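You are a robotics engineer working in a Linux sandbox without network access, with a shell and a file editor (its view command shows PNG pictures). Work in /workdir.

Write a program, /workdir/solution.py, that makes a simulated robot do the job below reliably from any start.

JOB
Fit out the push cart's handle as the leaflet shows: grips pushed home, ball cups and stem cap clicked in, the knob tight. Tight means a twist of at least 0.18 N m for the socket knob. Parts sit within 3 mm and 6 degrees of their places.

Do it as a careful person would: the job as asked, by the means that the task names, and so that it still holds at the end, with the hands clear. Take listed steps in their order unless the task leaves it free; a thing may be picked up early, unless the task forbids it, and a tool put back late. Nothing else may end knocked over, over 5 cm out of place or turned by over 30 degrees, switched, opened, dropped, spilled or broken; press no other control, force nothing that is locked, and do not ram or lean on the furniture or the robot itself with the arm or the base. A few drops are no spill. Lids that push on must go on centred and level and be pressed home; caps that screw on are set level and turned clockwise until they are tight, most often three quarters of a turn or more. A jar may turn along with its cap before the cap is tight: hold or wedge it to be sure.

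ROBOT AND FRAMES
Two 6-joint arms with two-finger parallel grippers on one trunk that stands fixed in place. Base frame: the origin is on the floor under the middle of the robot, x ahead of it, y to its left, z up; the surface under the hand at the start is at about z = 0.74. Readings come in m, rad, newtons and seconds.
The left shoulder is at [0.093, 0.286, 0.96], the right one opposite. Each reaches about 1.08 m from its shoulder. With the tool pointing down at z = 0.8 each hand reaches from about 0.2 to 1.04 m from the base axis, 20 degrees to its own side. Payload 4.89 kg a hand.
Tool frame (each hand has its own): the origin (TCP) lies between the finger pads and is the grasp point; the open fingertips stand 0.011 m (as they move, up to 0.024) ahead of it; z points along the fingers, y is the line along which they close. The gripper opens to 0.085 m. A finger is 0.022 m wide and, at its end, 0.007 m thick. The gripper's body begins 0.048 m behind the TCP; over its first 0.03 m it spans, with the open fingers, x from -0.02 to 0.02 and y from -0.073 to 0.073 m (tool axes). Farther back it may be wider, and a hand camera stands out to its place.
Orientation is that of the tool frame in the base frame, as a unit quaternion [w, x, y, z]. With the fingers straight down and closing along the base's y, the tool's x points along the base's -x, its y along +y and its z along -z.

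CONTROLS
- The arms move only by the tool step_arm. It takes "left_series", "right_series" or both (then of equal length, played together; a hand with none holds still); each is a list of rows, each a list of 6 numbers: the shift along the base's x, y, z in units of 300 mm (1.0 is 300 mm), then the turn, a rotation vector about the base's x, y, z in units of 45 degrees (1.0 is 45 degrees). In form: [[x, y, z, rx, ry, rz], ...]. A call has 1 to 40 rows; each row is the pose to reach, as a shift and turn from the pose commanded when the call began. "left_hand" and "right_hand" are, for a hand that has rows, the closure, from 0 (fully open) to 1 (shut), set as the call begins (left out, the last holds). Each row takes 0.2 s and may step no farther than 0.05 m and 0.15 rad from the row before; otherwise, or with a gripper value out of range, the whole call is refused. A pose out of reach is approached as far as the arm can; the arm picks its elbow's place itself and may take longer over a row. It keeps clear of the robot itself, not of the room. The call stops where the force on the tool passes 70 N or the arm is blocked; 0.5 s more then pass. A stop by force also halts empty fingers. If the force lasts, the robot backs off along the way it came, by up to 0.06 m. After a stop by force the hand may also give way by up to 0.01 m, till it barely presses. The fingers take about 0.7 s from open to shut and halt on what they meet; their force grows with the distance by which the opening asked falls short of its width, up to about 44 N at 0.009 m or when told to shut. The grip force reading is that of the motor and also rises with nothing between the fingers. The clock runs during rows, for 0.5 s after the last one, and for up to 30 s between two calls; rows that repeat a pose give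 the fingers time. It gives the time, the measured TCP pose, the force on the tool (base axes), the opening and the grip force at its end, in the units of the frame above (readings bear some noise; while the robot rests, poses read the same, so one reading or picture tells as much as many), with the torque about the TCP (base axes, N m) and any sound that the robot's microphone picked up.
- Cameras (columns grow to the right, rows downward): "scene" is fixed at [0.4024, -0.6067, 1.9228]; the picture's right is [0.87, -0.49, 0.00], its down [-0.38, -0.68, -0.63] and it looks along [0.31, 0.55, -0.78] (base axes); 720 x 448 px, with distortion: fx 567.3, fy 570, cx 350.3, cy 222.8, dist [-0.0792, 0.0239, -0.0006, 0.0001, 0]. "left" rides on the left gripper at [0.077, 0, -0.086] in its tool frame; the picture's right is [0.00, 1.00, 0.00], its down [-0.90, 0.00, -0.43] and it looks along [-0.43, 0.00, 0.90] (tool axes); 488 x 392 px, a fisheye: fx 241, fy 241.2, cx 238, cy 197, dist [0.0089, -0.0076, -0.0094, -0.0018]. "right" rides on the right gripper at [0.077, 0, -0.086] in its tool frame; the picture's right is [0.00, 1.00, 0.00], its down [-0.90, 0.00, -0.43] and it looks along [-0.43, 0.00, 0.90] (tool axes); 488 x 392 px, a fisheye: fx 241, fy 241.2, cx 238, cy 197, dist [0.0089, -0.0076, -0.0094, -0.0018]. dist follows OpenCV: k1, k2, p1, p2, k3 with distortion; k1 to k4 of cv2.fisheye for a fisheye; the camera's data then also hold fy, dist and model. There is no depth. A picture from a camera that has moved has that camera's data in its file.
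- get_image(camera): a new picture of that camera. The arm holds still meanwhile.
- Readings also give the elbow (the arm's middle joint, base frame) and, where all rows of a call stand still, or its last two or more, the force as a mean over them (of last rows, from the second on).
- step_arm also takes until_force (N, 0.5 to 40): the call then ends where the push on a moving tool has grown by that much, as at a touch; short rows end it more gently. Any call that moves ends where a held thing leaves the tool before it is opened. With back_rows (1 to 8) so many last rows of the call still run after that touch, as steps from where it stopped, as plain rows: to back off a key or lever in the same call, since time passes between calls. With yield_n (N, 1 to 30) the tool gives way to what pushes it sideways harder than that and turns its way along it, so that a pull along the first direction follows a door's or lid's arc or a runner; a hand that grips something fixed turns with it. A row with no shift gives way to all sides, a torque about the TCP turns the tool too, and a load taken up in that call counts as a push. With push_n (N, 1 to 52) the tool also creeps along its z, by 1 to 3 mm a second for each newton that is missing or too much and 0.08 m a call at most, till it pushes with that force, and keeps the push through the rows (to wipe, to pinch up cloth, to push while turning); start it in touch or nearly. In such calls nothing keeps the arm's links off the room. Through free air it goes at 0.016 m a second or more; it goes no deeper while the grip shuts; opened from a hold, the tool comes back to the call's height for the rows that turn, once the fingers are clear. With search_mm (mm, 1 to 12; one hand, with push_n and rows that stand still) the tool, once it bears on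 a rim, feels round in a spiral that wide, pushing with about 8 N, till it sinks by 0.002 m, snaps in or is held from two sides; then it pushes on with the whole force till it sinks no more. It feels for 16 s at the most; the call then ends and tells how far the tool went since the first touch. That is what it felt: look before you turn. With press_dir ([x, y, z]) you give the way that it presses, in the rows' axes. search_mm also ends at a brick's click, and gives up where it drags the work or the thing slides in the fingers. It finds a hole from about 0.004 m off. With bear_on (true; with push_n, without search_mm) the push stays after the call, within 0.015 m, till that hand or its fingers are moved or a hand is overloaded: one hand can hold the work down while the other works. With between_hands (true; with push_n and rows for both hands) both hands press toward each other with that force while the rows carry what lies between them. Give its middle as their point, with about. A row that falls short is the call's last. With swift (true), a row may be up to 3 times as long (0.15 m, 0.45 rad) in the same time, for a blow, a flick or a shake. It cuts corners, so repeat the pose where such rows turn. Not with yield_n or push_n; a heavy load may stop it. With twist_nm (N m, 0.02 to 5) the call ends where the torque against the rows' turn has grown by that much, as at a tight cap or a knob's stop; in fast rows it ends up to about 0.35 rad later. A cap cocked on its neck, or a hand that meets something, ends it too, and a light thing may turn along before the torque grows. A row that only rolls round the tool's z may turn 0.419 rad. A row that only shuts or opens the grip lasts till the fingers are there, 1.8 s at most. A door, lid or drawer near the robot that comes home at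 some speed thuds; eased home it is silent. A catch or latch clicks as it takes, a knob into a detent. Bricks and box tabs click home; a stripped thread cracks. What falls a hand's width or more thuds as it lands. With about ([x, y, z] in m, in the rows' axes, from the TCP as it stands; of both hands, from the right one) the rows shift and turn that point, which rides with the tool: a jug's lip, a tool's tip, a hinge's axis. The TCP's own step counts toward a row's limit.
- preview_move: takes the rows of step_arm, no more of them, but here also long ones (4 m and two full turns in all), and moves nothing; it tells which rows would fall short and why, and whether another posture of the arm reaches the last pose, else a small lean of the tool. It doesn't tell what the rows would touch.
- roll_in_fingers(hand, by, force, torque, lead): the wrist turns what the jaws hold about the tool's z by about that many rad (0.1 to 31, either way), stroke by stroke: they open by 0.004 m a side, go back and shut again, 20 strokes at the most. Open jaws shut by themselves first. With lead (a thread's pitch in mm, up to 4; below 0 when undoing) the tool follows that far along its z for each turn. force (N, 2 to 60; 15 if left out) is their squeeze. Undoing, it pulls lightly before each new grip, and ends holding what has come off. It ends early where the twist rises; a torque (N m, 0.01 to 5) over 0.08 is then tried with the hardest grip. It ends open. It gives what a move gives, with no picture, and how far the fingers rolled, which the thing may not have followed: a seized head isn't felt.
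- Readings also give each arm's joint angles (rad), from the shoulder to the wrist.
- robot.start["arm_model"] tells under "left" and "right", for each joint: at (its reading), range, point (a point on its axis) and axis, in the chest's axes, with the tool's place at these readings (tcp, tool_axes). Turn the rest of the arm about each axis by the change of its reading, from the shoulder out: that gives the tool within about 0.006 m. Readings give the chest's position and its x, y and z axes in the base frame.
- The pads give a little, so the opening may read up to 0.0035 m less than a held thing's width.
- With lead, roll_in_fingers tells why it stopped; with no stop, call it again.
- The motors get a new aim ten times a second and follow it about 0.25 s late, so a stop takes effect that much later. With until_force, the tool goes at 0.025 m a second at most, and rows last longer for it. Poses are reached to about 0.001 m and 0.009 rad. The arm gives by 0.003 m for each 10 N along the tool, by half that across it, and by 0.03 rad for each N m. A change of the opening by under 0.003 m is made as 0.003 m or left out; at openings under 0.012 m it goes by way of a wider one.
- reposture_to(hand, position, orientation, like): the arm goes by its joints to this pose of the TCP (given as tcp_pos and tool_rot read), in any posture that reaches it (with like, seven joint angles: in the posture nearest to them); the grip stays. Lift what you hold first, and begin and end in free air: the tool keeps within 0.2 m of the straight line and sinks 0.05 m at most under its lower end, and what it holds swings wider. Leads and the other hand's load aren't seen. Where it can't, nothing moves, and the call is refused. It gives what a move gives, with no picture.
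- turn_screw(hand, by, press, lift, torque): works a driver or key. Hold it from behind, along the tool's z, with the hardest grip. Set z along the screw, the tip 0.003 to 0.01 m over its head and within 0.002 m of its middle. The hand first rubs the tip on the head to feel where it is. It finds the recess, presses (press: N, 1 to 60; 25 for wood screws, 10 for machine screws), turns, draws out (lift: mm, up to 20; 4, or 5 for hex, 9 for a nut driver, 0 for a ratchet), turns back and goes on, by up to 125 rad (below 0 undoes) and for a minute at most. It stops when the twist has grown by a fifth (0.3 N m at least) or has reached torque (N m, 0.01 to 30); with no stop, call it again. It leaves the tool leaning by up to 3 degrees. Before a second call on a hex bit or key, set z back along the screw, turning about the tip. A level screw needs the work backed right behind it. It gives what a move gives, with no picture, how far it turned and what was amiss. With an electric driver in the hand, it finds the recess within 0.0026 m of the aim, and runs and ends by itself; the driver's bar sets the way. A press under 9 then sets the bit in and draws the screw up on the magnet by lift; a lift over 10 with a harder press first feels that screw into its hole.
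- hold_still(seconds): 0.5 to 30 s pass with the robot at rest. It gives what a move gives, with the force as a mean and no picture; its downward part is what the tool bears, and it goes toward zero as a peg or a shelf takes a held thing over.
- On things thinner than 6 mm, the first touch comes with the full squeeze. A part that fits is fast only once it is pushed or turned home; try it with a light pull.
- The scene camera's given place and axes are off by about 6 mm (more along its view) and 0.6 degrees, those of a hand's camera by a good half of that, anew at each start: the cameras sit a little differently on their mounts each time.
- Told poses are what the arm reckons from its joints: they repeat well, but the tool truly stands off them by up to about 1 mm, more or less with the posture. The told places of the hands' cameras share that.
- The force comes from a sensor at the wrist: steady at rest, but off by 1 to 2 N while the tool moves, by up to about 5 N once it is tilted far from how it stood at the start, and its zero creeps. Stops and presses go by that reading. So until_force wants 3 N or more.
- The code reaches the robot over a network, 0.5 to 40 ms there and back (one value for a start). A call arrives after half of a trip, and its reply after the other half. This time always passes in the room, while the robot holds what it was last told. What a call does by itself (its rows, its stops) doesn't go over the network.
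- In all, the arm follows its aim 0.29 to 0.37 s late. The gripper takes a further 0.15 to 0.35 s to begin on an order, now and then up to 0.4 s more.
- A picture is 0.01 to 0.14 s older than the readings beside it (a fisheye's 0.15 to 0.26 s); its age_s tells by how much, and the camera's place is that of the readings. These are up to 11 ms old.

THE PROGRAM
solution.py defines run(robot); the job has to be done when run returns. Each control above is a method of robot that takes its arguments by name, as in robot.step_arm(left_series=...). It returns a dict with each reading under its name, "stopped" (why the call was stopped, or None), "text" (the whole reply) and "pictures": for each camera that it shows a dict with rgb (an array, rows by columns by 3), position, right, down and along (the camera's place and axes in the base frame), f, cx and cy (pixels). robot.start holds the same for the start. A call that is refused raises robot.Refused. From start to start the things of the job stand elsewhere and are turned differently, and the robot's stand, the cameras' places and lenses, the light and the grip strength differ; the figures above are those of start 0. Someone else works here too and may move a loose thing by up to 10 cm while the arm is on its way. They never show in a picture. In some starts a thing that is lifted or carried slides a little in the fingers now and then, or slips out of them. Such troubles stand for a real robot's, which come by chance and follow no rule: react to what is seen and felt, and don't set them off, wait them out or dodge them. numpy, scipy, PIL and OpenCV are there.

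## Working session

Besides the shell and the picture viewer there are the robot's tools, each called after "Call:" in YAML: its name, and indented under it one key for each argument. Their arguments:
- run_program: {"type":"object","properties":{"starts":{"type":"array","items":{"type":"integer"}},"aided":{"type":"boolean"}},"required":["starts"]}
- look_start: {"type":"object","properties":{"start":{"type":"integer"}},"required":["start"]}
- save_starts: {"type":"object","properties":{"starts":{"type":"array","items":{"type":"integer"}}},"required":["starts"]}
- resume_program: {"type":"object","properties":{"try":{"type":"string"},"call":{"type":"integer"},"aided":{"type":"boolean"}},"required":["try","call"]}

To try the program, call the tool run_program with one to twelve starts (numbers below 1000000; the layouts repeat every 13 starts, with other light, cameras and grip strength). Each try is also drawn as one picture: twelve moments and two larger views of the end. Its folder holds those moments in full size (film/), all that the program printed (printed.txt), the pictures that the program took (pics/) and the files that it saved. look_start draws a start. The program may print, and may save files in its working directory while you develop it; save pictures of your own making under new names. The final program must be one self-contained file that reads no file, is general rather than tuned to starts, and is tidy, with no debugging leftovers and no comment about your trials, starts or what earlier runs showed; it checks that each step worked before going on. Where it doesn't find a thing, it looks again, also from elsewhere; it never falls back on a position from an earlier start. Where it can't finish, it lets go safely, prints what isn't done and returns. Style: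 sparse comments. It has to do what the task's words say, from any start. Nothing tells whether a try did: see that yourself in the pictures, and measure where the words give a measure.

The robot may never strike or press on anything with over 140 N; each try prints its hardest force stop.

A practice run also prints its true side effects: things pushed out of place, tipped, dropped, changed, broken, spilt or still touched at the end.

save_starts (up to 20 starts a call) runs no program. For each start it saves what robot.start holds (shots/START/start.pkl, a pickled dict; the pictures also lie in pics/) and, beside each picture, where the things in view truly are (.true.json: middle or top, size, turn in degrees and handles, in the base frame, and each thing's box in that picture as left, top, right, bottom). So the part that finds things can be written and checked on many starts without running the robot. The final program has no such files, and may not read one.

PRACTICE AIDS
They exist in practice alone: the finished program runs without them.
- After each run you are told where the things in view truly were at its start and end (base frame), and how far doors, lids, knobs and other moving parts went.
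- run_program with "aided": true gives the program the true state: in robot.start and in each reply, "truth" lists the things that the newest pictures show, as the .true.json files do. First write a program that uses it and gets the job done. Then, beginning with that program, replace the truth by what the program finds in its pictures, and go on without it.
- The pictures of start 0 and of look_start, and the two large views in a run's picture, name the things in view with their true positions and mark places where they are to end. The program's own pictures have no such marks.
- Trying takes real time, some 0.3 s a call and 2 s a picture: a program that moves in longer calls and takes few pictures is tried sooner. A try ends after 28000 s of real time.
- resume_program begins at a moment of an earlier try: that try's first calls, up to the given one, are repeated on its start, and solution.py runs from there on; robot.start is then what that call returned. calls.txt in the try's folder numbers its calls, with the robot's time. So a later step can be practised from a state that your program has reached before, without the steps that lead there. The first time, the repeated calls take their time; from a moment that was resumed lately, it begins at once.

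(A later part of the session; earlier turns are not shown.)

```bash
cd /workdir && cat p5_hands.py p6_plan.py
```

```text
# ---------------------------------------------------------------- the arms

DOWN = np.diag([-1.0, 1.0, -1.0])
OPEN = 0.085
GIVE = 0.6 * MM          # per newton


class Trouble(Exception):
    """A step did not go as planned."""


class DeadEnd(Exception):
    """Trying again will not help."""


def pointing(yaw, pitch=0.0):
    """Tool axes with the fingers down, closing across the heading yaw and swung toward it by pitch."""
    return turn(yaw * UP) @ turn([0, -pitch, 0]) @ DOWN


@dataclass
class Posture:
    bearing: float           # of the arm's plane
    stretch: float           # from the shoulder to the wrist
    roll: float
    fold: float              # 1 where the wrist's axes line up
    joints: np.ndarray       # points in the wrist's housings


class Hand:
    def __init__(self, rig, side):
        self.rig, self.side = rig, side
        self.sign = 1 if side == "left" else -1
        self.base = np.array(rig.reply["chest position"]) + rig.reply["arm_model"][side]["point"][0]
        self.home = frame([0.62, 0.42 * self.sign + 0.04, 1.0], pointing(0))
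        self.eye = Eye()
        self.bias = np.zeros(6)
        self.part = self.held = None

    def reading(self, name):
        return np.array(self.rig.reply[f"{self.side}_{name}"], float)

    @property
    def told(self):
        return frame(self.reading("tcp_pos"), Rotation.from_quat(np.roll(self.reading("tool_rot"), -1)).as_matrix())

    @property
    def tool(self):
        return nudged(self.told, self.bias)

    @property
    def width(self):
        return float(self.reading("gripper_width"))

    def look(self):
        reply = self.rig.call("get_image", camera=self.side)
        view = View(reply["pictures"][self.side], self.eye, self.width)
        self.bias = between(self.told, view.tool)
        if self.eye.cast is None:
            view.learn_cast()
        return view

    def posture(self, pose):
        wrist = pose[:3, 3] - 0.242 * pose[:3, 2] - self.base
        bearing = np.arctan2(wrist[1], wrist[0]) + self.sign * np.arcsin(0.134 / max(norm(wrist[:2]), 0.134))
        side = heading(bearing + np.pi / 2)
        link = unit(np.cross(pose[:3, 2], side))
        joints = wrist + np.array([0 * link] + [self.sign * out * side - 0.1 * link for out in (0, 0.067, 0.134)])
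        roll = np.arctan2(-pose[:3, 0] @ np.cross(link, pose[:3, 2]), -pose[:3, 0] @ link)
        return Posture(bearing, norm(joints[-1]), roll, abs(pose[:3, 2] @ side), self.base + joints)

    def reaches(self, pose):
        posture = self.posture(pose)
        return 0.25 < posture.stretch < 0.803 and abs(posture.roll) < 2.8 and posture.fold < 0.9

    def _spread(self, pose):
        """A pose as position, lean from straight down, and yaw counted the way that the wrist can turn."""
        lean = swing(-UP, pose[:3, 2])
        posture = self.posture(pose)
        wound = posture.bearing + posture.roll
        return np.r_[pose[:3, 3], lean, wound + wrap(yaw_of(turn(-lean) @ pose[:3, :3] @ DOWN) - wound)]

    def line(self, start, end, stride):
        """Poses from start, which is left out, to end."""
        a, b = self._spread(start), self._spread(end)
        count = int(max(norm(b[:3] - a[:3]) / stride, (norm(b[3:6] - a[3:6]) + abs(b[6] - a[6])) / 0.135)) + 1
        return [frame(row[:3], turn(row[3:6]) @ pointing(row[6])) for row in np.linspace(a, b, count + 1)[1:]]

    def order(self, poses, opening=None, start=None):
        start = self.tool if start is None else start
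        rows = [(between(start, pose) / np.repeat([0.3, np.pi / 4], 3)).tolist() for pose in poses]
        order = {f"{self.side}_series": rows}
        if opening is not None:
            order[f"{self.side}_hand"] = float(np.clip(1 - opening / OPEN, 0, 1))
        return order

    def play(self, poses, opening=None, start=None, **options):
        """Runs through the poses, a row each; returns why the arm was stopped, if it was.
        Rows count from the last aim; where the tool is held away from that, give it as start."""
        start = self.tool if start is None else start
        while poses:
            count = min([40, len(poses)] + [k for k, pose in enumerate(poses) if norm(between(start, pose)[3:]) > 2.6])
            stopped = self.rig.call("step_arm", **self.order(poses[:count], opening, start), **options)["stopped"]
            if stopped and "left the tool" in stopped:
                raise Trouble("the part left the fingers")
            if stopped:
                return stopped
            start, poses = poses[count - 1], poses[count:]
        return None

    def move(self, *goals, opening=None, stride=0.04, rest=0):
        """Goes through free air by way of the goals."""
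        poses, last = [], self.tool
        for goal in goals:
            if norm(between(last, goal)) > 1e-5:
                poses += poses[-1:] + self.line(last, goal, stride)
            last = goal
        self.follow((poses or [last]) + [last] * rest, opening)

    def follow(self, poses, opening=None):
        stopped = self.play(poses, opening)
        miss = between(self.tool, poses[-1])
        if stopped or norm(miss[:3]) > 0.015 or norm(miss[3:]) > 0.1:
            raise Trouble(f"the {self.side} arm did not arrive: {stopped or 'it fell short'}")

    def settle(self, goal):
        """Takes out what is left of the error after a move."""
        for _ in range(2):
            if norm(between(self.tool, goal)[:3]) > 0.5 * MM:
                self.move(goal)

    def feel(self, goal, force, stride=5 * MM):
        """Goes to the goal, or until it touches; returns whether it did touch."""
        return bool(self.play(self.line(self.tool, goal, stride) + [goal], until_force=force))

    def push(self, way, force, far=0.0):
        """Pushes until the force is met, at most far and as much as the arm gives; returns whether it was met."""
        return self.feel(shifted(self.tool, way * (far + (force + 4) * GIVE)), force, 3 * MM)

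    def search(self, way, radius_mm):
        self.play([self.tool] * 2, push_n=10, press_dir=way.tolist(), search_mm=radius_mm)
        self.push(way, 4, 5 * MM)

    def jaws(self, opening):
        self.play([self.tool], opening)

    def grips(self, kind):
        """Whether the opening is that of a part; foam gives, and a fallen part may be held where it is slimmer."""
        least = {GRIPS: 20, TEES: 2, BRUSHES: 9, TUBES: 27, CAPS: 11, CUPS: 19, KNOBS: 19}.get(kind, kind.width - 2.8)
        return least < self.width / MM < kind.width + 2.8


class Rig:
    def __init__(self, robot):
        self.robot, self.reply = robot, robot.start
        self.hands = [Hand(self, "left"), Hand(self, "right")]
        self.snaps = 0

    def call(self, name, **arguments):
        try:
            self.reply = {**self.reply, **getattr(self.robot, name)(**arguments)}
        except self.robot.Refused as refusal:
            raise Trouble(f"{name} was refused: {refusal}") from refusal
        self.snaps += any(line.startswith("heard") and "snap" in line for line in self.reply["text"].splitlines())
        return self.reply

    def move_both(self, goals):
        lines = [hand.line(hand.tool, goal, 0.04) for hand, goal in zip(self.hands, goals)]
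        count = max(map(len, lines)) + 2
        lines = [[hand.tool] + line + line[-1:] * (count - len(line)) for hand, line in zip(self.hands, lines)]
        for k in range(0, count, 20):
            orders = [hand.order(line[k + 1:k + 21], OPEN, line[k]) for hand, line in zip(self.hands, lines)]
            if self.call("step_arm", **orders[0], **orders[1])["stopped"]:
                raise Trouble(f"the arms were stopped: {self.reply['stopped']}")


# ---------------------------------------------------------------- planning

ROOMY, TIGHT = 7 * MM, 1.5 * MM


@dataclass(eq=False)
class Part:
    kind: Kind
    pose: np.ndarray
    lost: bool = False       # its pose is only where it was last known
    strayed: bool = False    # it has had to be found again
    seated: bool = False
    failures: list = field(default_factory=list)    # tool poses in which it could not be taken or seated

    @property
    def fallen(self):
        return tilt_of(self.pose) > 30

    @property
    def middle(self):
        return carry(self.pose, self.kind.shape.middle)


@dataclass
class Plan:
    hand: Hand
    grasp: np.ndarray        # the tool in the part's frame
    spin: np.ndarray         # relabels the part's pose by one of its symmetries
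    goal: np.ndarray
    opening: float
    room: float
    cost: float


def clearance(points, poses, things, limit=0.015):
    """The least gap between the points, carried by each of the poses, and the things."""
    least = limit
    for pose in poses:
        world = carry(pose, points)
        low, high = world.min(0) - limit, world.max(0) + limit
        for shape, place in things:
            middle = carry(place, shape.middle)
            if norm(middle - np.clip(middle, low, high)) < shape.radius:
                least = min(least, shape.distances(place, world, limit).min())
    return least


def wrist_room(hand, poses, things):
    joints = np.vstack([hand.posture(pose).joints for pose in poses])
    return min(clearance(joints, [np.eye(4)], things, 0.1), joints[:, 2].min() - BENCH) - 0.068


def hand_room(hand, poses, opening, things):
    """How far the arm keeps off the things; the fingertips may come closer to the bench."""
    points = hand_points(round(opening / MM))
    floor = min((points @ pose[2, :3]).min() + pose[2, 3] for pose in poses) - BENCH
    room = min(6 * floor - 3 * MM, wrist_room(hand, poses[:1], things))
    for pose in poses:
        room = room if room < 0 else min(room, clearance(points, [pose], things))
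    return room


def hidden(shape, pose, tool, things):
    """The share of a shape that the things hide from the camera of a hand."""
    points, eye = carry(pose, shape.core[::4]), (tool @ MOUNT)[:3, 3]
    return np.any([other.pierced(place, eye, points) for other, place in things], 0).mean()


def raised(pose, *heights):
    return [shifted(pose, height * MM * UP) for height in heights]


def spins(period):
    return [frame(yaw=angle * DEG) for angle in range(0, 360, period or 15)]


def standing_grasps(kind, seating):
    """The tool's poses in a part's frame, each with a cost. Shallow ones will do to move it aside."""
    ahead = finger_joints(kind.width * MM)[1]
    pitches = (0,) if seating and kind is KNOBS else kind.pitches
    alongs = kind.along + (6, -6) * (not seating and kind in (CAPS, CUPS, KNOBS))
    for pitch, across, around, along, shallow in itertools.product(pitches, kind.across, kind.around, alongs,
                                                                   (0,) if seating else (0, 3.5, 6.5)):
        axes = pointing(across * DEG, pitch * DEG)
        beyond = (kind.hold[2] - kind.tip - shallow - 11 * abs(np.sin(pitch * DEG))) / np.cos(pitch * DEG)
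        point = np.add(kind.hold, [along, 0, 0]) + (beyond - ahead) * axes[:, 2]
        grasp = frame(yaw=around * DEG) @ frame(point * MM, axes)
        cost = abs(pitch) / 30 + 0.1 * kind.around.index(around) + 0.3 * alongs.index(along) + 0.15 * shallow
        if kind is HOLDERS and seating:
            hook = carry(inv(grasp), HOOK.middle)
            cost += (hook[0] < -0.015) + 9 * norm(hook[:2])    # best in the camera's sight and near the jaws
        yield grasp, cost + 0.6 * abs(np.cos(across * DEG)) * (kind is SOCKETS)


def resting_tilt(kind, grasp):
    """The least tilt, in degrees, at which a part can be put down out of a grasp."""
    slant = 180 - tilt_of(grasp)
    return 0 if slant < (36 if kind is HOLDERS else 61) else 90 if slant < 136 else 180


def pinches(part):
    """Grasps anywhere along a lying peg, which will do to fetch it into the open."""
    kind, pose = part.kind, part.pose
    ahead, length = finger_joints(0.012)[1], kind.shape.points[:, 2].max()
    floor = carry(pose, kind.shape.points)[:, 2].min() + 1.2 * MM
    edge = np.c_[np.linspace(-11, 11, 12), np.zeros(12), np.full(12, ahead)] * MM
    for z, yaw, pitch, roll in itertools.product(np.arange(-0.006, length + 0.007, 0.008), (0, 180),
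                                                 (0, 8, -8, 15, -15, 25, -25, 35, -35), (0, 10, -10)):
        axes = pointing(np.arctan2(pose[1, 2], pose[0, 2]) + yaw * DEG, pitch * DEG) @ turn([roll * DEG, 0, 0])
        tool = frame(carry(pose, z * UP) - ahead * MM * axes[:, 2], axes)
        dip = abs(axes[2, 1]) * (kind.width + 20) / 2 * MM
        tool = shifted(tool, (floor + dip - carry(tool, edge)[:, 2].min()) * UP)
        along = carry(inv(pose) @ tool, edge)[carry(tool, edge)[:, 2] < carry(tool, edge)[:, 2].min() + 2 * MM, 2]
        if ((along > 2 * MM) & (along < length - (0.014 if kind is PENCILS else 0))).sum() > 1:
            yield inv(pose) @ tool, (pitch / 35) ** 2 + abs(roll) / 5 + 30 * abs(along.mean() - 0.7 * length)


def fallen_grasps(part, seating):
    """Grasps of a part on its side or its head. Slanting ones turn it up, a quarter turn at a time."""
    kind, pose = part.kind, part.pose
    ahead = finger_joints(kind.width * MM)[1] * MM
    tips = np.array([[11 * MM, 0, ahead], [-11 * MM, 0, ahead]])
    floor = carry(pose, kind.shape.points)[:, 2].min() + 2 * MM
    bearing = np.arctan2(pose[1, 2], pose[0, 2])
    lowers = (0,) if seating else (0, -8, 8) if kind in SQUAT else (0, 20, 35)
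    if kind in PEGS and not seating:
        yield from pinches(part) if tilt_of(pose) < 150 else ()
        return
    if kind in (CAPS, CUPS, KNOBS) and abs(tilt_of(pose) - 90) < 20:
        for yaw in (90, 270):
            yield inv(pose) @ frame(part.middle + (ahead - 3 * MM) * UP, pointing(bearing + yaw * DEG)), 6
    for yaw, pitch, lower in itertools.product(range(0, 360, 30 if tilt_of(pose) > 150 else 180),
                                               np.arange(-60, 61, 7.5), lowers):
        axes = pointing(bearing + yaw * DEG, pitch * DEG)
        lower += 12 * (kind is TEES)
        hold = carry(pose, np.array([kind.hold[0], 0, kind.hold[2] - lower]) * MM) + kind.hold[1] * MM * axes[:, 1]
        tool = frame(hold + (6 * MM - ahead) * axes[:, 2], axes)
        rest = resting_tilt(kind, inv(pose) @ tool)
        if rest == 0:
            too_deep = (kind.tip - lower) * MM - carry(inv(pose) @ tool, tips)[:, 2].min()
            tool = shifted(tool, max(too_deep, 0) * pose[:3, 2])
        grasp = inv(pose) @ shifted(tool, max(floor - carry(tool, tips)[:, 2].min(), 0) * UP)
        if kind is not LIDS and (rest == 0 or not seating):
            slants = (pitch / 50) ** 2 + ((180 - tilt_of(grasp) - rest) / 50) ** 2
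            yield grasp, slants + rest / 20 + abs(lower) / (8 if kind in SQUAT else 60)


def symmetries(part, seating):
    """Ways to relabel a part's pose before it is taken, each with a cost."""
    if part.fallen:
        return [(np.eye(4), 0)]
    rolls = (0, 12, -12, 20, -20) if part.kind is GRIPS and not seating else (0,)
    period = 12 if part.kind is KNOBS and not seating else part.kind.period
    return [(spin @ frame(axes=turn([roll * DEG, 0, 0])), abs(roll) / 40 + 0.5 * (period == 12 and k % 6 > 0))
            for k, spin in enumerate(spins(period)) for roll in rolls]


def placings(kind, goal, grasp, seating):
    """Poses that will do for a goal, each with a cost. A part that has to be laid down had best lie crosswise."""
    if seating:
        return [(goal @ spin, 0) for spin in spins(360 if kind.keyed else 0)]
    rest = resting_tilt(kind, grasp) * DEG
    side = unit(np.cross(UP, grasp[:3, 2]) + [1e-6, 0, 0])
    turned = [(spin[:3, :3] @ goal[:3, :3] @ turn(rest * side), spin) for spin in spins(0)]
    return [(frame([*(goal[:3, 3] - axes @ kind.shape.middle)[:2], BENCH - (kind.shape.points @ axes[2]).min()], axes),
             abs(axes[0, 2]) + 0.5 * kind.keyed * (not rest) * abs(wrap(yaw_of(spin), (kind.period or 1) * DEG)))
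            for axes, spin in turned]


def way_out(kind, seat):
    return -seat[:3, 0] if kind is GRIPS else UP


def lined_up(kind, seat):
    """Where a part is held before its seat; the drink holder's wall has to pass the console's edge on the way there."""
    out = kind.entry + (15 if kind in PEGS else 12)
    return shifted(seat, (out * way_out(kind, seat) - 6 * (kind is HOLDERS) * seat[:3, 0]) * MM)


def lane(kind, seat):
    """A part's poses on its way into its seat."""
    return [shifted(seat, way_out(kind, seat) * out * MM) for out in np.arange(0, kind.entry + 22, 14)]


def kinship(tool, other):
    """1 where two poses of a hand bring the fingers to the same places, falling toward 0 as they differ."""
    across, along = np.clip((tool[:3, 1:3] * other[:3, 1:3]).sum(0), -1, 1)
    angle = np.arccos(abs(across)) + np.arccos(along)
    return np.exp(-(norm(tool[:3, 3] - other[:3, 3]) / 0.015) ** 2 - (angle / 0.6) ** 2)


def best_of(hand, options, room_of, failures, least=TIGHT):
    """Of triples of a cost, a label and tool poses, the one that the hand reaches most easily and with room."""
    ranked = []
    for cost, label, poses in options:
        failed = sum(kinship(poses[0], failure) for failure in failures)
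        if failed < 1.7 and all(map(hand.reaches, poses[:1] + raised(poses[-1], 0, 70))):
            posture = hand.posture(poses[-1])
            cost += 3 * failed + 0.25 * abs(posture.roll) + 10 * max(posture.stretch - 0.76, 0)
            ranked.append((cost, label, poses))
    best = (np.inf, None, -np.inf)
    for cost, label, poses in sorted(ranked, key=lambda entry: entry[0]):
        if cost < best[0]:
            room = room_of(label, poses)
            cost += 300 * max(ROOMY - room, 0)
            if room > least and cost < best[0]:
                best = (cost, label, room)
    return best


def plan_moves(hands, part, places, things, seating):
    """The best way to take a part to each place that it can be taken to; a place is a goal for each hand."""
    kind, width = part.kind, part.kind.width * MM
    holder = [hand for hand in hands if hand.part is part]
    grasps = [(inv(holder[0].held), 0)] if holder else sorted(
        fallen_grasps(part, seating) if part.fallen else standing_grasps(kind, seating), key=lambda entry: entry[1])
    upstanding, itself = [(shape, pose) for shape, pose in things if shape.colour], [(kind.shape, part.pose)]

    @lru_cache(maxsize=None)
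    def best_take(hand, index):
        def room_of(label, poses):
            opening, path = label[1], raised(poses[0], 0, 12, 25, 45)
            if part.fallen and kind is not HOLDERS and clearance(hand_points(round(opening / MM)), path, itself) < 0:
                return -1
            room = hand_room(hand, path, opening, things) - (opening < width + 0.01) * MM
            unseen = room > 2 * TIGHT and hidden(kind.shape, part.pose, *raised(poses[0], 35), upstanding) > 0.3
            return 2 * TIGHT if unseen else room

        if holder:
            return 0, (np.eye(4), width), ROOMY
        grasp, options = grasps[index][0], []
        span = np.ptp(kind.shape.points[:, 2]) if abs(grasp[2, 1]) > 0.9 else width
        for spin, cost in symmetries(part, seating):
            options += [(cost, (spin, span + spare * MM), [part.pose @ spin @ grasp]) for spare in (16, 8)]
            options += [(cost + 0.5, (spin, span + 5 * MM), options[-1][2])] * (not seating)
        return best_of(hand, options, room_of, part.failures, TIGHT * seating)

    def best_put(hand, grasp, goal):
        def room_of(pose, poses):
            room = hand_room(hand, poses + raised(poses[-1], 20, 45) + raised(poses[0], 20), width + 6 * MM, things)
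            return room if seating else min(room, clearance(kind.shape.skin(4 * MM), [pose], things) - 4 * MM)

        return best_of(hand, [(cost, pose, [step @ grasp for step in (lane(kind, pose) if seating else [pose])])
                              for pose, cost in placings(kind, goal, grasp, seating)], room_of, part.failures)

    for goals in places:
        best = None
        for (index, (grasp, cost)), hand in itertools.product(enumerate(grasps), holder or hands):
            if best and best.cost <= cost:
                break
            take_cost, take, room = best_take(hand, index)
            if take and (best is None or cost + take_cost < best.cost):
                put_cost, goal, _ = best_put(hand, grasp, goals[hand])
                if goal is not None and (best is None or cost + take_cost + put_cost < best.cost):
                    best = Plan(hand, grasp, take[0], goal, take[1], room, cost + take_cost + put_cost)
        if best:
            yield best


def touches(part):
    """Poses in which the shut fingertips bear on a ridge of a part, each with a cost."""
    shape, ahead = part.kind.shape, finger_joints(0)[1]
    skin, spots = (carry(part.pose, shape.skin(spacing * MM)) for spacing in (1.5, 4))
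    ridge = [spot for spot in spots if skin[norm((skin - spot)[:, :2], axis=1) < 5 * MM, 2].max() < spot[2] + 1.6 * MM]
    stances = ((0, 0), (0, 8), (0, -8), (15, -11), (30, -11), (45, -11))
    for spot, yaw, (pitch, edge) in itertools.product(ridge[::len(ridge) // 40 + 1], range(0, 360, 30), stances):
        axes = pointing(yaw * DEG, pitch * DEG)
        cost = pitch / 45 + 0.2 * bool(edge) + norm((spot - skin.mean(0))[:2]) / shape.radius
        yield frame(spot - axes @ [edge, 0, ahead] * MM, axes), cost


def plan_drag(hands, part, things, edge):
    """A hand, its pose and a level shift with which it draws a part out into the open; or None."""
    skin, options = part.kind.shape.skin(4 * MM), []
    needed = min(clearance(skin, [part.pose], things) - 1.5 * MM, MM)

    def hemmed(shift):
        place = part.middle + shift
        reach = min(norm((place - hand.base)[:2]) for hand in hands)
        room = clearance(skin, raised(shifted(part.pose, shift), 0, 25, 50), things, 0.06)
        return -60 * room + 25 * max(reach - 0.86, 0) + 60 * max(edge + 0.1 - place[0], 0) + 3 * norm(shift)

    for way in map(heading, np.arange(0, 360, 15) * DEG):
        rolls = part.fallen * (part.kind is not SOCKETS) * norm(np.cross(way, part.pose[:3, 2]))
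        for far in range(5, 81, 5):
            if clearance(skin, [shifted(part.pose, way * far * MM)], things) < needed:
                break
            options += [(hemmed(way * far * MM) + 0.5 * rolls, way * far * MM)] * (far % 20 == 0)
    free = ((hand, tool) for tool, _ in sorted(touches(part), key=lambda entry: entry[1]) for hand in hands
            if all(map(hand.reaches, raised(tool, 0, 60)))
            and hand_room(hand, raised(tool, 0, 12, 25, 40), 0, things) > TIGHT
            and sum(kinship(tool, failure) for failure in part.failures) < 0.7)
    stances = list(itertools.islice(free, 24))
    for (_, shift), (hand, tool) in itertools.product(sorted(options, key=lambda entry: entry[0])[:20], stances):
        track = [shifted(tool, share * shift) for share in np.linspace(0.1, 1, 10)]
        track += raised(track[-1], 20, 40)
        if all(map(hand.reaches, track)) and hand_room(hand, track, 0, things) > TIGHT:
            return hand, tool, shift
    return None


def crowding(part, plan, others, gap):
    """The other parts that come within gap of the hand or the part as it is taken and seated."""
    kind, route = part.kind, lane(part.kind, plan.goal)
    sweeps = [(hand_points(round(plan.opening / MM)), raised(part.pose @ plan.spin @ plan.grasp, 0, 12, 25, 45)),
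              (hand_points(round(kind.width + 6)), [pose @ plan.grasp for pose in route]),
              (kind.shape.skin(4 * MM), route)]
    return [other for other in others
            if any(clearance(points, poses, [(other.kind.shape, other.pose)]) < gap for points, poses in sweeps)]


def way_clear(hand, part, things):
    """The level shift that draws a held part out from under whatever overhangs it."""
    skin = part.kind.shape.skin(4 * MM)
    needed = min(clearance(skin, [part.pose], things) - 0.5 * MM, TIGHT)

    def overhead(shift):
        return clearance(skin, raised(shifted(part.pose, shift), 6, 14, 22, 32, 45), things)

    if overhead(np.zeros(3)) > needed:
        return np.zeros(3)
    for far, angle in itertools.product(range(10, 91, 10), range(0, 360, 20)):
        path = [heading(angle * DEG) * gone * MM + 2 * MM * UP for gone in range(5, far + 1, 5)]
        if overhead(path[-1]) > 4 * MM \
                and clearance(skin, [shifted(part.pose, gone) for gone in path], things) > needed \
                and hand_room(hand, [shifted(hand.tool, gone) for gone in path], hand.width, things) > TIGHT:
            return path[-1]
    return np.zeros(3)


class Relief:
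    """A plan of how high the things stand, each widened by a margin."""

    CELL, LOW, SIZE = 4 * MM, np.array([0.2, -0.9]), (320, 500)

    def __init__(self, things):
        top = np.full(self.SIZE, BENCH)
        for shape, pose in things:
            points = carry(pose, shape.skin(self.CELL))
            np.maximum.at(top, self.cells(points), points[:, 2])
        self.top = maximum_filter(top, 7)
        self.foot = minimum_filter(self.top, 17)

    def cells(self, points):
        index = np.clip((points[..., :2] - self.LOW) / self.CELL, 0, np.array(self.SIZE) - 1).astype(int)
        return index[..., 0], index[..., 1]

    def lift(self, cloud):
        """For each set of points, how far it has to go up to pass over everything."""
        return (self.top[self.cells(cloud)] - cloud[..., 2]).max(-1) + 0.011


def swept(hand, poses, opening):
    """For each pose, points on the hand, on the wrist's housings and on what it holds."""
    points = hand_points(round(opening / MM))[::2]
    if hand.part:
        points = np.vstack([points, carry(hand.held, hand.part.kind.shape.skin(4 * MM))])
    housing = sphere(0.068, 40)
    return np.array([np.vstack([carry(pose, points), *(hand.posture(pose).joints[:, None] + housing)])
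                     for pose in poses])


def high_route(hand, goal, opening, things):
    """The corners of a way up, across and down to the goal."""
    poses = [hand.tool] + hand.line(hand.tool, goal, 0.02)
    needed = Relief(things).lift(swept(hand, poses, opening)) + [pose[2, 3] for pose in poses]
    height = np.clip(needed.max() + 0.004, 0.8, 1.04)
    return [shifted(pose, max(height - pose[2, 3], 0) * UP) for pose in (hand.tool, goal)] + [goal]


def low_route(hand, goal, things, edge):
    """Poses along a curve that keeps the held part low, in easy reach and away from the bench's edge."""
    poses, relief = [hand.tool] + hand.line(hand.tool, goal, 0.013), Relief(things)
    cloud, places = swept(hand, poses, hand.width), np.array([pose[:3, 3] for pose in poses])
    load = np.array([carry(pose @ hand.held, hand.part.kind.shape.middle) for pose in poses])
    share, span = np.linspace(0, 1, len(poses))[:, None], norm(places[-1, :2] - places[0, :2])
    best, route = np.inf, None
    for x, y in itertools.product(sorted(np.arange(-4, 5) / 10 * span, key=abs), repeat=2):
        sway = 4 * share * (1 - share) * [x, y, 0]
        needed = maximum_filter(places[:, 2] + relief.lift(cloud + sway[:, None]), 3)
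        needed[[0, -1]] = np.maximum(needed[[0, -1]], places[[0, -1], 2])
        heights = np.minimum(np.maximum.accumulate(needed), np.maximum.accumulate(needed[::-1])[::-1])
        sway[:, 2] = np.minimum(heights, 1.04) - places[:, 2]
        track = load + sway
        fall = cloud[..., 2].min(1) + sway[:, 2] - relief.foot[relief.cells(track)]
        remote = ramp(track[:, 0] - edge, 0.2, 0.06) + 2 * ramp(norm((track - hand.base)[:, :2], axis=1), 0.88, 0.95)
        risk = (fall + 0.01) * (1 + 3 * remote)
        cost = risk @ norm(np.gradient(track, axis=0), axis=1)
        bent = list(map(shifted, poses, sway))
        if route is None or cost < best and track[:, 1].max() < 0.56 and all(map(hand.reaches, bent)):
            best, route = cost, bent
    corners = [hand.tool, *route, goal]
    return [pose for a, b in zip(corners, corners[1:]) if norm(between(a, b)) > 1e-4 for pose in hand.line(a, b, 0.022)]


def viewpoints(hands, place, things, space, height):
    """Up to three hands and poses, outside a space, from which a place is seen well and from different sides."""
    options = []
    for hand, yaw, (out, pitch) in itertools.product(hands, range(0, 360, 30), ((-0.04, 0), (0.025, 0), (0.1, 20))):
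        poses = (frame(place - out * heading(yaw * DEG) + high * UP, pointing(yaw * DEG, pitch * DEG))
                 for high in height + np.arange(0, 0.13, 0.018))
        pose = next((pose for pose in poses if all(map(hand.reaches, raised(pose, 0, 30)))
                     and hand_room(hand, raised(pose, 0, 30), OPEN, things + [space]) > 0.01), None)
        if pose is not None:
            ray = (pose @ MOUNT)[:3, 3] - place
            cost = 3 * norm(ray) + hidden(SPECK, frame(place), pose, things) + 0.4 * hands.index(hand)
            options.append((cost, hand, pose, unit(ray)))
    chosen = []
    for _ in options[:3]:
        chosen.append(min(options, key=lambda option: option[0] - 1.5 * min(
            [0.7] + [norm(option[3] - other[3]) for other in chosen])))
    return sorted(((hand, pose) for _, hand, pose, _ in chosen),
                  key=lambda pair: (pair[0].side, pair[0].posture(pair[1]).roll))


def stroke_start(hand, seat, grasp, things):
    """The knob's pose from which a clockwise stroke of one lobe leaves the fingers the most room."""
    poses = [seat @ frame(yaw=-angle * DEG) for angle in range(0, 360, 6)]
    rooms = [hand_room(hand, [tool], (KNOBS.width + 8) * MM, things) - 0.001 * abs(hand.posture(tool).roll)
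             if hand.reaches(tool) else -1 for tool in (pose @ grasp for pose in poses)]
    return poses[np.argmax([np.roll(rooms, -k)[:13].min() for k in range(len(poses))])]
```

```bash
cd /workdir && head -5 runs/025_start84/calls.txt; grep -n -i -E "stop|force" runs/025_start84/log.txt | head -40; cat t70.py
```

```text
1 2.7 s step_arm
2 2.7 s get_image
3 2.8 s get_image
4 5.7 s step_arm
5 5.7 s get_image
37:28 l 4 {until_force: 6} t 72.0 [0.8543, 0.5083, 0.7744] F [-0.1, -0.4, 0.4] M [0.08, 0.0, 0.02] w 0.0552 0.0
80:52 l 4 {until_force: 6} t 131.7 [0.7396, 0.3342, 0.7746] F [-0.1, 0.4, 0.3] M [-0.04, -0.01, -0.01] w 0.0552 0.1
88:57 l 3 {until_force: 5} t 144.2 [0.8096, 0.0303, 0.8263] F [0.0, -0.2, 0.1] M [0.06, 0.01, 0.0] w 0.04 43.9
91:60 l 5 {until_force: 4} t 147.4 [0.8097, 0.0298, 0.8161] F [-0.2, 0.3, 1.4] M [-0.03, -0.03, 0.0] w 0.04 43.8
92:   | stopped in row 5 (left hand): touch
94:61 l 11 {until_force: 28} t 149.6 [0.8092, 0.0299, 0.8141] F [-0.7, 0.5, 3.6] M [-0.03, 0.01, -0.01] w 0.04 43.7
96:   | stopped in row 8 (left hand): touch
109:68 l 4 {until_force: 6} t 161.3 [0.9442, 0.2501, 0.7771] F [0.2, 0.5, -0.1] M [-0.06, 0.02, -0.01] w 0.0556 0.0
117:73 l 3 {until_force: 5} t 172.2 [0.8048, 0.091, 0.8298] F [0.3, 0.3, 0.6] M [-0.01, 0.07, 0.0] w 0.0392 43.7
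119:75 l 5 {until_force: 4} t 174.2 [0.8047, 0.0913, 0.825] F [0.3, -0.1, -0.2] M [0.02, 0.03, 0.02] w 0.0392 43.3
120:   | stopped in row 3 (left hand): touch
124:   | stopped in row 2 (left hand): it sank and bears again, or is held from two sides
125:77 l 5 {until_force: 4} t 182.3 [0.8043, 0.0903, 0.8187] F [0.4, 0.7, 1.2] M [-0.02, 0.03, 0.0] w 0.0388 42.1
126:   | stopped in row 3 (left hand): touch
128:78 l 11 {until_force: 28} t 184.6 [0.8051, 0.0908, 0.8149] F [-0.7, 0.6, 3.7] M [-0.13, -0.09, -0.01] w 0.0388 42.0
130:   | stopped in row 9 (left hand): touch
140:83 l 10 {until_force: 4} t 198.5 [0.8596, 0.1689, 0.8305] F [-0.1, 0.0, 1.6] M [0.03, 0.06, 0.0] w 0.0 33.4
141:   | stopped in row 10 (left hand): touch
180:106 l 4 {until_force: 6} t 249.4 [0.8522, 0.1678, 0.8136] F [-0.2, 1.0, 0.3] M [-0.12, -0.02, -0.01] w 0.056 0.0
182:   | stopped in row 1 (left hand): the held thing left the tool
224:128 l 4 {until_force: 6} t 313.5 [0.8528, 0.1567, 0.8097] F [0.4, 0.4, -0.1] M [-0.01, 0.02, -0.04] w 0.0472 0.1
270:153 l 4 {until_force: 6} t 391.4 [0.8654, 0.1696, 0.8089] F [-0.5, 0.1, 2.2] M [0.05, -0.03, 0.02] w 0.0552 0.4
282:161 l 4 {until_force: 6} t 409.8 [0.873, 0.1689, 0.8089] F [-0.7, 0.3, 1.7] M [-0.01, 0.0, 0.02] w 0.056 0.1
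293:168 l 4 {until_force: 6} t 426.3 [0.8736, 0.1668, 0.8089] F [-0.8, 0.6, 1.9] M [-0.04, -0.07, 0.02] w 0.0556 0.1
301:173 l 10 {until_force: 4} t 445.5 [0.8607, 0.1666, 0.8137] F [-0.4, 0.2, 1.3] M [-0.03, -0.04, 0.0] w 0.0 34.9
302:   | stopped in row 9 (left hand): touch
339:194 l 4 {until_force: 6} t 501.1 [0.8676, 0.1713, 0.8106] F [0.0, -0.8, 0.9] M [0.13, 0.01, 0.01] w 0.056 0.0
341:   | stops so far: 1, the hardest at 76 N
342:   | stopped in row 1 (left hand): the force on the tool passed its limit at 76 N (the readings are from after the stop)
345:   | stops so far: 1, the hardest at 76 N
347:   | stops so far: 1, the hardest at 76 N
351:   | stops so far: 1, the hardest at 76 N
355:   | stops so far: 1, the hardest at 76 N
357:   | stops so far: 1, the hardest at 76 N
359:   | stops so far: 1, the hardest at 76 N
360:203 l 4 {until_force: 6} t 523.5 [0.8575, 0.1564, 0.8105] F [-0.2, 1.7, 2.1] M [-0.1, -0.01, -0.04] w 0.056 0.9
361:   | stops so far: 1, the hardest at 76 N
363:   | stops so far: 1, the hardest at 76 N
366:   | stops so far: 1, the hardest at 76 N
368:   | stops so far: 1, the hardest at 76 N
# unguarded moves that end with a force
import re,glob,sys,numpy as np
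for d in sorted(sum([glob.glob(f'/workdir/runs/{r}_start*') for r in sys.argv[1:]],[])):
    kind=None; out=[]; prev=0
    for l in open(d+'/log.txt'):
        if '=====' in l: kind=l.split('=====')[1].split()[:2]; kind=kind[1] if kind[1] not in('left','right') else kind[0]
        m=re.match(r'^(\d+) ([lr]) (\d+) (.*?) ?t [\d.]+ (\[.*?\]) F (\[.*?\])',l)
        if not m: continue
        F=np.linalg.norm(eval(m[6]))
        if 'until' not in m[4] and 'push_n' not in m[4] and 'twist' not in m[4] and F>7 and F>prev+4 and kind!='knob' and not('hand: 1.0' in m[4] and m[3]=='1'): out.append(f"{m[1]}:{kind}:{m[3]}r:{F:.0f}")
        prev=F
    print(d[14:].replace('start',''),' '.join(out))
```

```bash
cd /workdir && sed -n 325,345p runs/025_start84/log.txt | cut -c1-250; ls runs/025_start84/*.jpg | sed -n 20,36p; cat p2_models.py
```

```text
   >   anyhow [0.8684, 0.1665, 0.7892] 176 0.6 1.0 302 59 -1
   >   anyhow [0.8678, 0.1668, 0.7892] 179 0.64 1.0 297 72 0
   >   anyhow [0.866, 0.1638, 0.7893] 79 0.4 1.0 293 1 -3
   >   anyhow [0.8679, 0.167, 0.7784] 2 0.88 1.0 329 157 -5
   >   anyhow [0.8692, 0.1666, 0.7881] 168 0.62 1.0 290 64 -1
   >   anyhow [0.8672, 0.1699, 0.7878] 146 0.62 1.0 278 61 -5
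   > inspected ball cup [0.8677, 0.1679, 0.788] 3 ([0.8679, 0.167, 0.7784], 2) ('TRUE', ([0.868, 0.166, 0.779], 0))
   > refound ball cup [0.8679, 0.167, 0.7784] 2 TRUE ([0.868, 0.166, 0.779], 0)
   > ===== aside ball cup left 0.1 [0.955, 0.137, 0.74] [-14, -15] 0
190 l 20 {left_hand: 0.35} t 494.6 [0.8761, 0.1655, 0.846] F [0.3, -0.5, 0.6] M [0.11, 0.05, -0.02] w 0.056 0.0
191 l 15 {left_hand: 0.35} t 498.2 [0.8679, 0.1726, 0.8403] F [0.2, -0.9, 0.7] M [0.17, 0.06, -0.01] w 0.056 0.1
192 look left
   > sighted ball cup [-0.06 -1.22  0.02  0.    0.    0.  ] 0.88
193 l 1  t 499.3 [0.8673, 0.1715, 0.8344] F [0.0, -1.1, 1.0] M [0.21, 0.03, 0.0] w 0.056 0.1
194 l 4 {until_force: 6} t 501.1 [0.8676, 0.1713, 0.8106] F [0.0, -0.8, 0.9] M [0.13, 0.01, 0.01] w 0.056 0.0
195 l 1 {left_hand: 1.0} t 503.9 [0.8897, 0.1739, 0.8149] F [5.3, -1.4, 0.7] M [0.09, -0.25, -0.09] w 0.0064 43.7
   | stops so far: 1, the hardest at 76 N
   | stopped in row 1 (left hand): the force on the tool passed its limit at 76 N (the readings are from after the stop)
   > grasp miss [-22.14  -2.4   -4.3    3.    66.5    8.53] 0.0064
196 l 1 {left_hand: 0.35} t 505.5 [0.8903, 0.1727, 0.8155] F [0.1, -0.8, 0.5] M [0.13, 0.03, -0.02] w 0.0556 0.1
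   | stops so far: 1, the hardest at 76 N
runs/025_start84/d134_take.jpg
runs/025_start84/d148_inspect0.jpg
runs/025_start84/d148_inspect1.jpg
runs/025_start84/d148_inspect2.jpg
runs/025_start84/d151_take.jpg
runs/025_start84/d158_take.jpg
runs/025_start84/d166_take.jpg
runs/025_start84/d189_inspect0.jpg
runs/025_start84/d189_inspect1.jpg
runs/025_start84/d189_inspect2.jpg
runs/025_start84/d192_take.jpg
runs/025_start84/d199_take.jpg
runs/025_start84/d209_take.jpg
runs/025_start84/d218_take.jpg
runs/025_start84/d224_aim.jpg
runs/025_start84/d229_done.jpg
runs/025_start84/d231_take.jpg

# ---------------------------------------------------------------- the gripper

def finger_joints(opening):
    """In mm, in the tool's y and z: the pad's face and tip, and the joints of one finger's links."""
    face = opening / MM / 2
    knuckle = np.array([face + 7.5, -77.5 + np.sqrt(57.5 ** 2 - (face - 5.7) ** 2)])
    swing = np.arcsin(37 / 57.5) - np.arcsin((face - 5.7) / 57.5)
    crank = np.array([30.6, -83.5]) + 31.8 * np.array([np.cos(swing - 0.13), np.sin(swing - 0.13)])
    return face, knuckle[1] + 44.5, knuckle, knuckle + [18, -6.5], crank


def finger_shape(opening):
    face, tip, knuckle, heel, crank = finger_joints(opening)

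    def link(half_width, *joints):
        return np.array([[x, y + 6.5 * np.cos(a), z + 6.5 * np.sin(a)] for x in (-half_width, half_width)
                         for y, z in joints for a in np.arange(8) * np.pi / 4])

    side = [slab(-11, 11, face, face + 7.5, tip - 37.5, tip),
            slab(-7.5, 7.5, face + 7, face + 14, tip - 42, tip - 10),
            link(13.5, knuckle, heel), link(19.5, (13.2, -77.5), knuckle), link(13.5, heel, crank),
            link(13.5, crank, (30.6, -83.5))]
    return Shape(side + [points * [1, -1, 1] for points in side] + [slab(-37, 37, -37, 37, -150, -65, 25)])


@lru_cache(maxsize=None)
def hand_points(opening_mm):
    """The surface of the gripper, its camera and the wrist."""
    fingers = finger_shape(opening_mm * MM)
    fine, coarse = fingers.skin(3.5 * MM), fingers.skin(7 * MM)
    bulk = Shape([slab(30, 100, -24, 24, -135, -72), rod(45, -300, -140)]).skin(12 * MM)
    return np.vstack([fine[fine[:, 2] > -20 * MM], coarse[coarse[:, 2] <= -20 * MM], bulk])


# ---------------------------------------------------------------- the console
# Its frame: the middle cup hole on its top face; x away from the bar, y along the bar.

BENCH = 0.74
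DECK = BENCH + 50 * MM
BAR_X, BAR_Z, BAR_END, COLLAR = -56, 3.6, 158.2, 56


def along_bar(points):
    return points[:, [0, 2, 1]] + [BAR_X, 0, BAR_Z]


BLOCK = slab(-26, 86, -110, 110, -26, 0, 11.5)
LIMBS = [slab(20.2, 72, -206.2, -90, -26, 0, 11.5), slab(28.2, 63.8, 100, 130.3, -26, 0, 3),
         slab(-74, -26, -23, 23, -14.4, 20.2, 3, 1.5), along_bar(rod(11, -BAR_END, BAR_END, 1.5)),
         along_bar(rod(15.7, COLLAR - 4, COLLAR)), along_bar(rod(15.7, -COLLAR, 4 - COLLAR))]
CONSOLE = Shape(
    [BLOCK, *LIMBS],
    [circle(12.7, 0, 0, y) for y in (-60, 0, 60)] + [circle(2.75, 0, 60, y) for y in (-12, -40, -68)]
    + [circle(6.7, 0, -4, -96), circle(4, 0, 60, -96), oblong(35.6, 78.2, 9.7, 100.4, 0),
       oblong(35.5, 56.6, 115.7, 126.8, 0)], "grey")
# The same as an obstacle, with its tray cut out.
BODY = Shape([np.minimum(BLOCK, limit) for limit in ((35.6, 110, 0), (86, 9.7, 0), (86, 110, -16))]
             + [np.maximum(BLOCK, limit) for limit in ((78.2, -110, -26), (-26, 100.4, -26))] + LIMBS, [], "grey")


# ---------------------------------------------------------------- the parts

def star(radius, z):
    angle = np.arange(60) * np.pi / 30
    spoke = radius + 1.7 * np.sin(5 * angle)
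    return np.c_[spoke * np.cos(angle), spoke * np.sin(angle), np.full(60, z)]


def sleeve(squash=1.0):
    size = np.array([1, squash, 1])
    return Shape([rod(16.7, -50, 50, 1.7)[:, [2, 0, 1]] * size],
                 [circle(11.5, 50)[:, [2, 0, 1]] * size, circle(11.5, -50)[::-1, [2, 0, 1]] * size], "dark")


GRIP = sleeve()
CAP = Shape([rod(13.7, 0, 14.1, 0.8)], [circle(12.9, 14.4), circle(13.7, 0)[::-1], circle(5, 0)[::-1]], "red")
CUP = Shape([rod(20, 9.8, 22.4, 1), rod(12, 0, 11, 0.8)], [circle(15, 22.4), circle(11.5, 0)[::-1]], "green")
BALL = Shape([sphere(21.4)], [], "white")
LID = Shape([slab(-49, 49, -25, 25, 6.3, 10, 3), slab(-45, 45, -21, 21, 0, 7), slab(-20, 20, -5, 5, 9, 24, 1)],
            [oblong(-49, 49, -25, 25, 10, 3), oblong(-19.8, 19.8, -4.7, 4.7, 23.8)], "blue")
TEE = Shape([lathe((0.8, 0), (2.1, 6), (2.1, 45)), lathe((2.1, 44), (5.4, 53), (5.4, 54))], [], "orange", 2)
PENCIL = Shape([rod(3.2, 0, 74), lathe((3.2, 73.5), (0.5, 88))], [], "yellow")
BRUSH = Shape([rod(5.8, 0, 52), rod(5.8, 51, 69), rod(8.7, 68, 77), rod(8.1, 76, 96)], [], "blue")
HOLDER = Shape([rod(38, 0, 55.8, 0.6), slab(36, 53, -9.8, 9.8, 48, 55.8), slab(43, 53, -9.8, 9.8, 26, 50)],
               [circle(35.3, 55.8)], "dark")
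HOOK = Shape([slab(37, 53, -9.7, 9.7, 53, 56)], [], "grey")
SOCKET = Shape([np.vstack([rod(14.1, 0, 12, 0.6), rod(20.9, 0, 12, 0.6, 54)]), rod(20.9, 0, 35, 0.3, 54)],
               [circle(15.35, 35, 54), circle(4.3, 12), circle(3.4, 12, 22)], "red")
KNOB = Shape([np.vstack([star(15.1, 11), star(15.1, 20.1), star(12.9, 22.4)]), rod(10.1, 0, 12)],
             [star(15.3, 20.3), circle(9.8, 0)[::-1]], "dark")
TUBE = Shape([rod(14.85, 0, 100, 1), rod(17.7, 96, 110.6, 1.3)], [circle(12.9, 110.7)], "dark")
BOARD = Shape([slab(-78, 92, -97, 97, -50, -40), slab(-22, 82, -60, 60, -41, -25)], [], "grey")
BENCHTOP = Shape([slab(0, 580, 0, 1100, -50, 0)])
SUNK = Shape([rod(30, 0, 19)])
SPECK = Shape([sphere(10, 60)])
STUDS = Shape([rod(4.5, 20, 30, x=-54), rod(3.5, 0, 21, x=46, y=-130), rod(3, 0, 10, x=46, y=-152)], [], "grey")


def at(x, y, z, yaw=0):
    return frame(np.array([x, y, z]) * MM, yaw=yaw * DEG)


@dataclass(eq=False)
class Kind:
    """A sort of part. Lengths are in mm, angles in degrees; heights count from the part's origin."""
    name: str
    shape: Shape
    seats: list
    entry: float             # its way from the mouth of its seat to home
    width: float             # what the jaws close on
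    hold: tuple              # the middle of that
    tip: float               # the lowest that the fingertips may come
    period: float = 0        # the turn after which it looks the same; 0 if it is round
    keyed: bool = False      # whether it has to be turned one way in its seat
    rest: float = 0          # its height over the bench as it is laid out
    pitches: tuple = (0, 15, 30)
    across: tuple = (0,)     # the ways that the hand may head
    around: tuple = (0,)     # turns of the whole grasp about the part's axis
    along: tuple = (0,)      # shifts of the whole grasp along the part's x


STEEP = (0, 15, 25, 35, 45)
GRIPS = Kind("foam grip", GRIP, [at(BAR_X, side * (COLLAR + 50), BAR_Z, -90 * side) for side in (1, -1)],
             BAR_END - COLLAR, 33, (-20, 0, 0), -12, 180, True, rest=16.5, pitches=(0, 15, -15), across=(0, 180),
             along=(0, -14, 18))
CAPS = Kind("stem cap", CAP, [at(-54, 0, 20.2)], 9.6, 28, (0, 0, 9), 2.5)
CUPS = Kind("ball cup", CUP, [at(0, y, -10) for y in (-60, 0, 60)], 10, 39.5, (0, 0, 18), 12)
BALLS = Kind("golf ball", BALL, [at(0, y, 27.3) for y in (0, -60, 60)], 6, 42.7, (0, 0, 0), -11, rest=30, pitches=STEEP)
LIDS = Kind("lid", LID, [at(57, 54.3, -6.5, 90)], 6.5, 10, (0, 0, 19), 12, 180, True, across=(0, 180))
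TEES = Kind("golf tee", TEE, [at(60, y, -22) for y in (-12, -40, -68)], 22, 10.8, (0, 0, 53), 38, rest=5, pitches=STEEP)
PENCILS = Kind("pencil", PENCIL, [at(60, -96, -22)], 22, 7, (0, 0, 64), 48, rest=5, pitches=STEEP)
BRUSHES = Kind("brush", BRUSH, [at(-4, -96, -22)], 22, 17.6, (0, 0, 72), 58, rest=5, pitches=STEEP)
HOLDERS = Kind("drink holder", HOLDER, [at(46, 169.2, -48, -90)], 22, 4.4, (0, -36, 46), 34, 360, True,
               pitches=(0, 15), across=(0, 180), around=(0, 180, 40, 140, -45, -135, -90))
SOCKETS = Kind("umbrella socket", SOCKET, [at(46, -130, 0, -90)], 21, 42, (54, 0, 26), 14, 360, True,
               pitches=(0, 15), across=tuple(range(0, 360, 30)))
KNOBS = Kind("knob", KNOB, [at(46, -130, 13)], 8, 31.6, (0, 1.2, 17), 9, 72, across=(0, 180))
TUBES = Kind("umbrella tube", TUBE, [at(46, -184, 12)], 24, 35.6, (0, 0, 103), 88)
STEPS = [GRIPS, CAPS, CUPS, BALLS, LIDS, TEES, PENCILS, BRUSHES, HOLDERS, SOCKETS, KNOBS, TUBES]
PEGS = (TEES, PENCILS, BRUSHES)
RACKED = PEGS + (BALLS,)
SQUAT = (CAPS, CUPS, SOCKETS, KNOBS)
```

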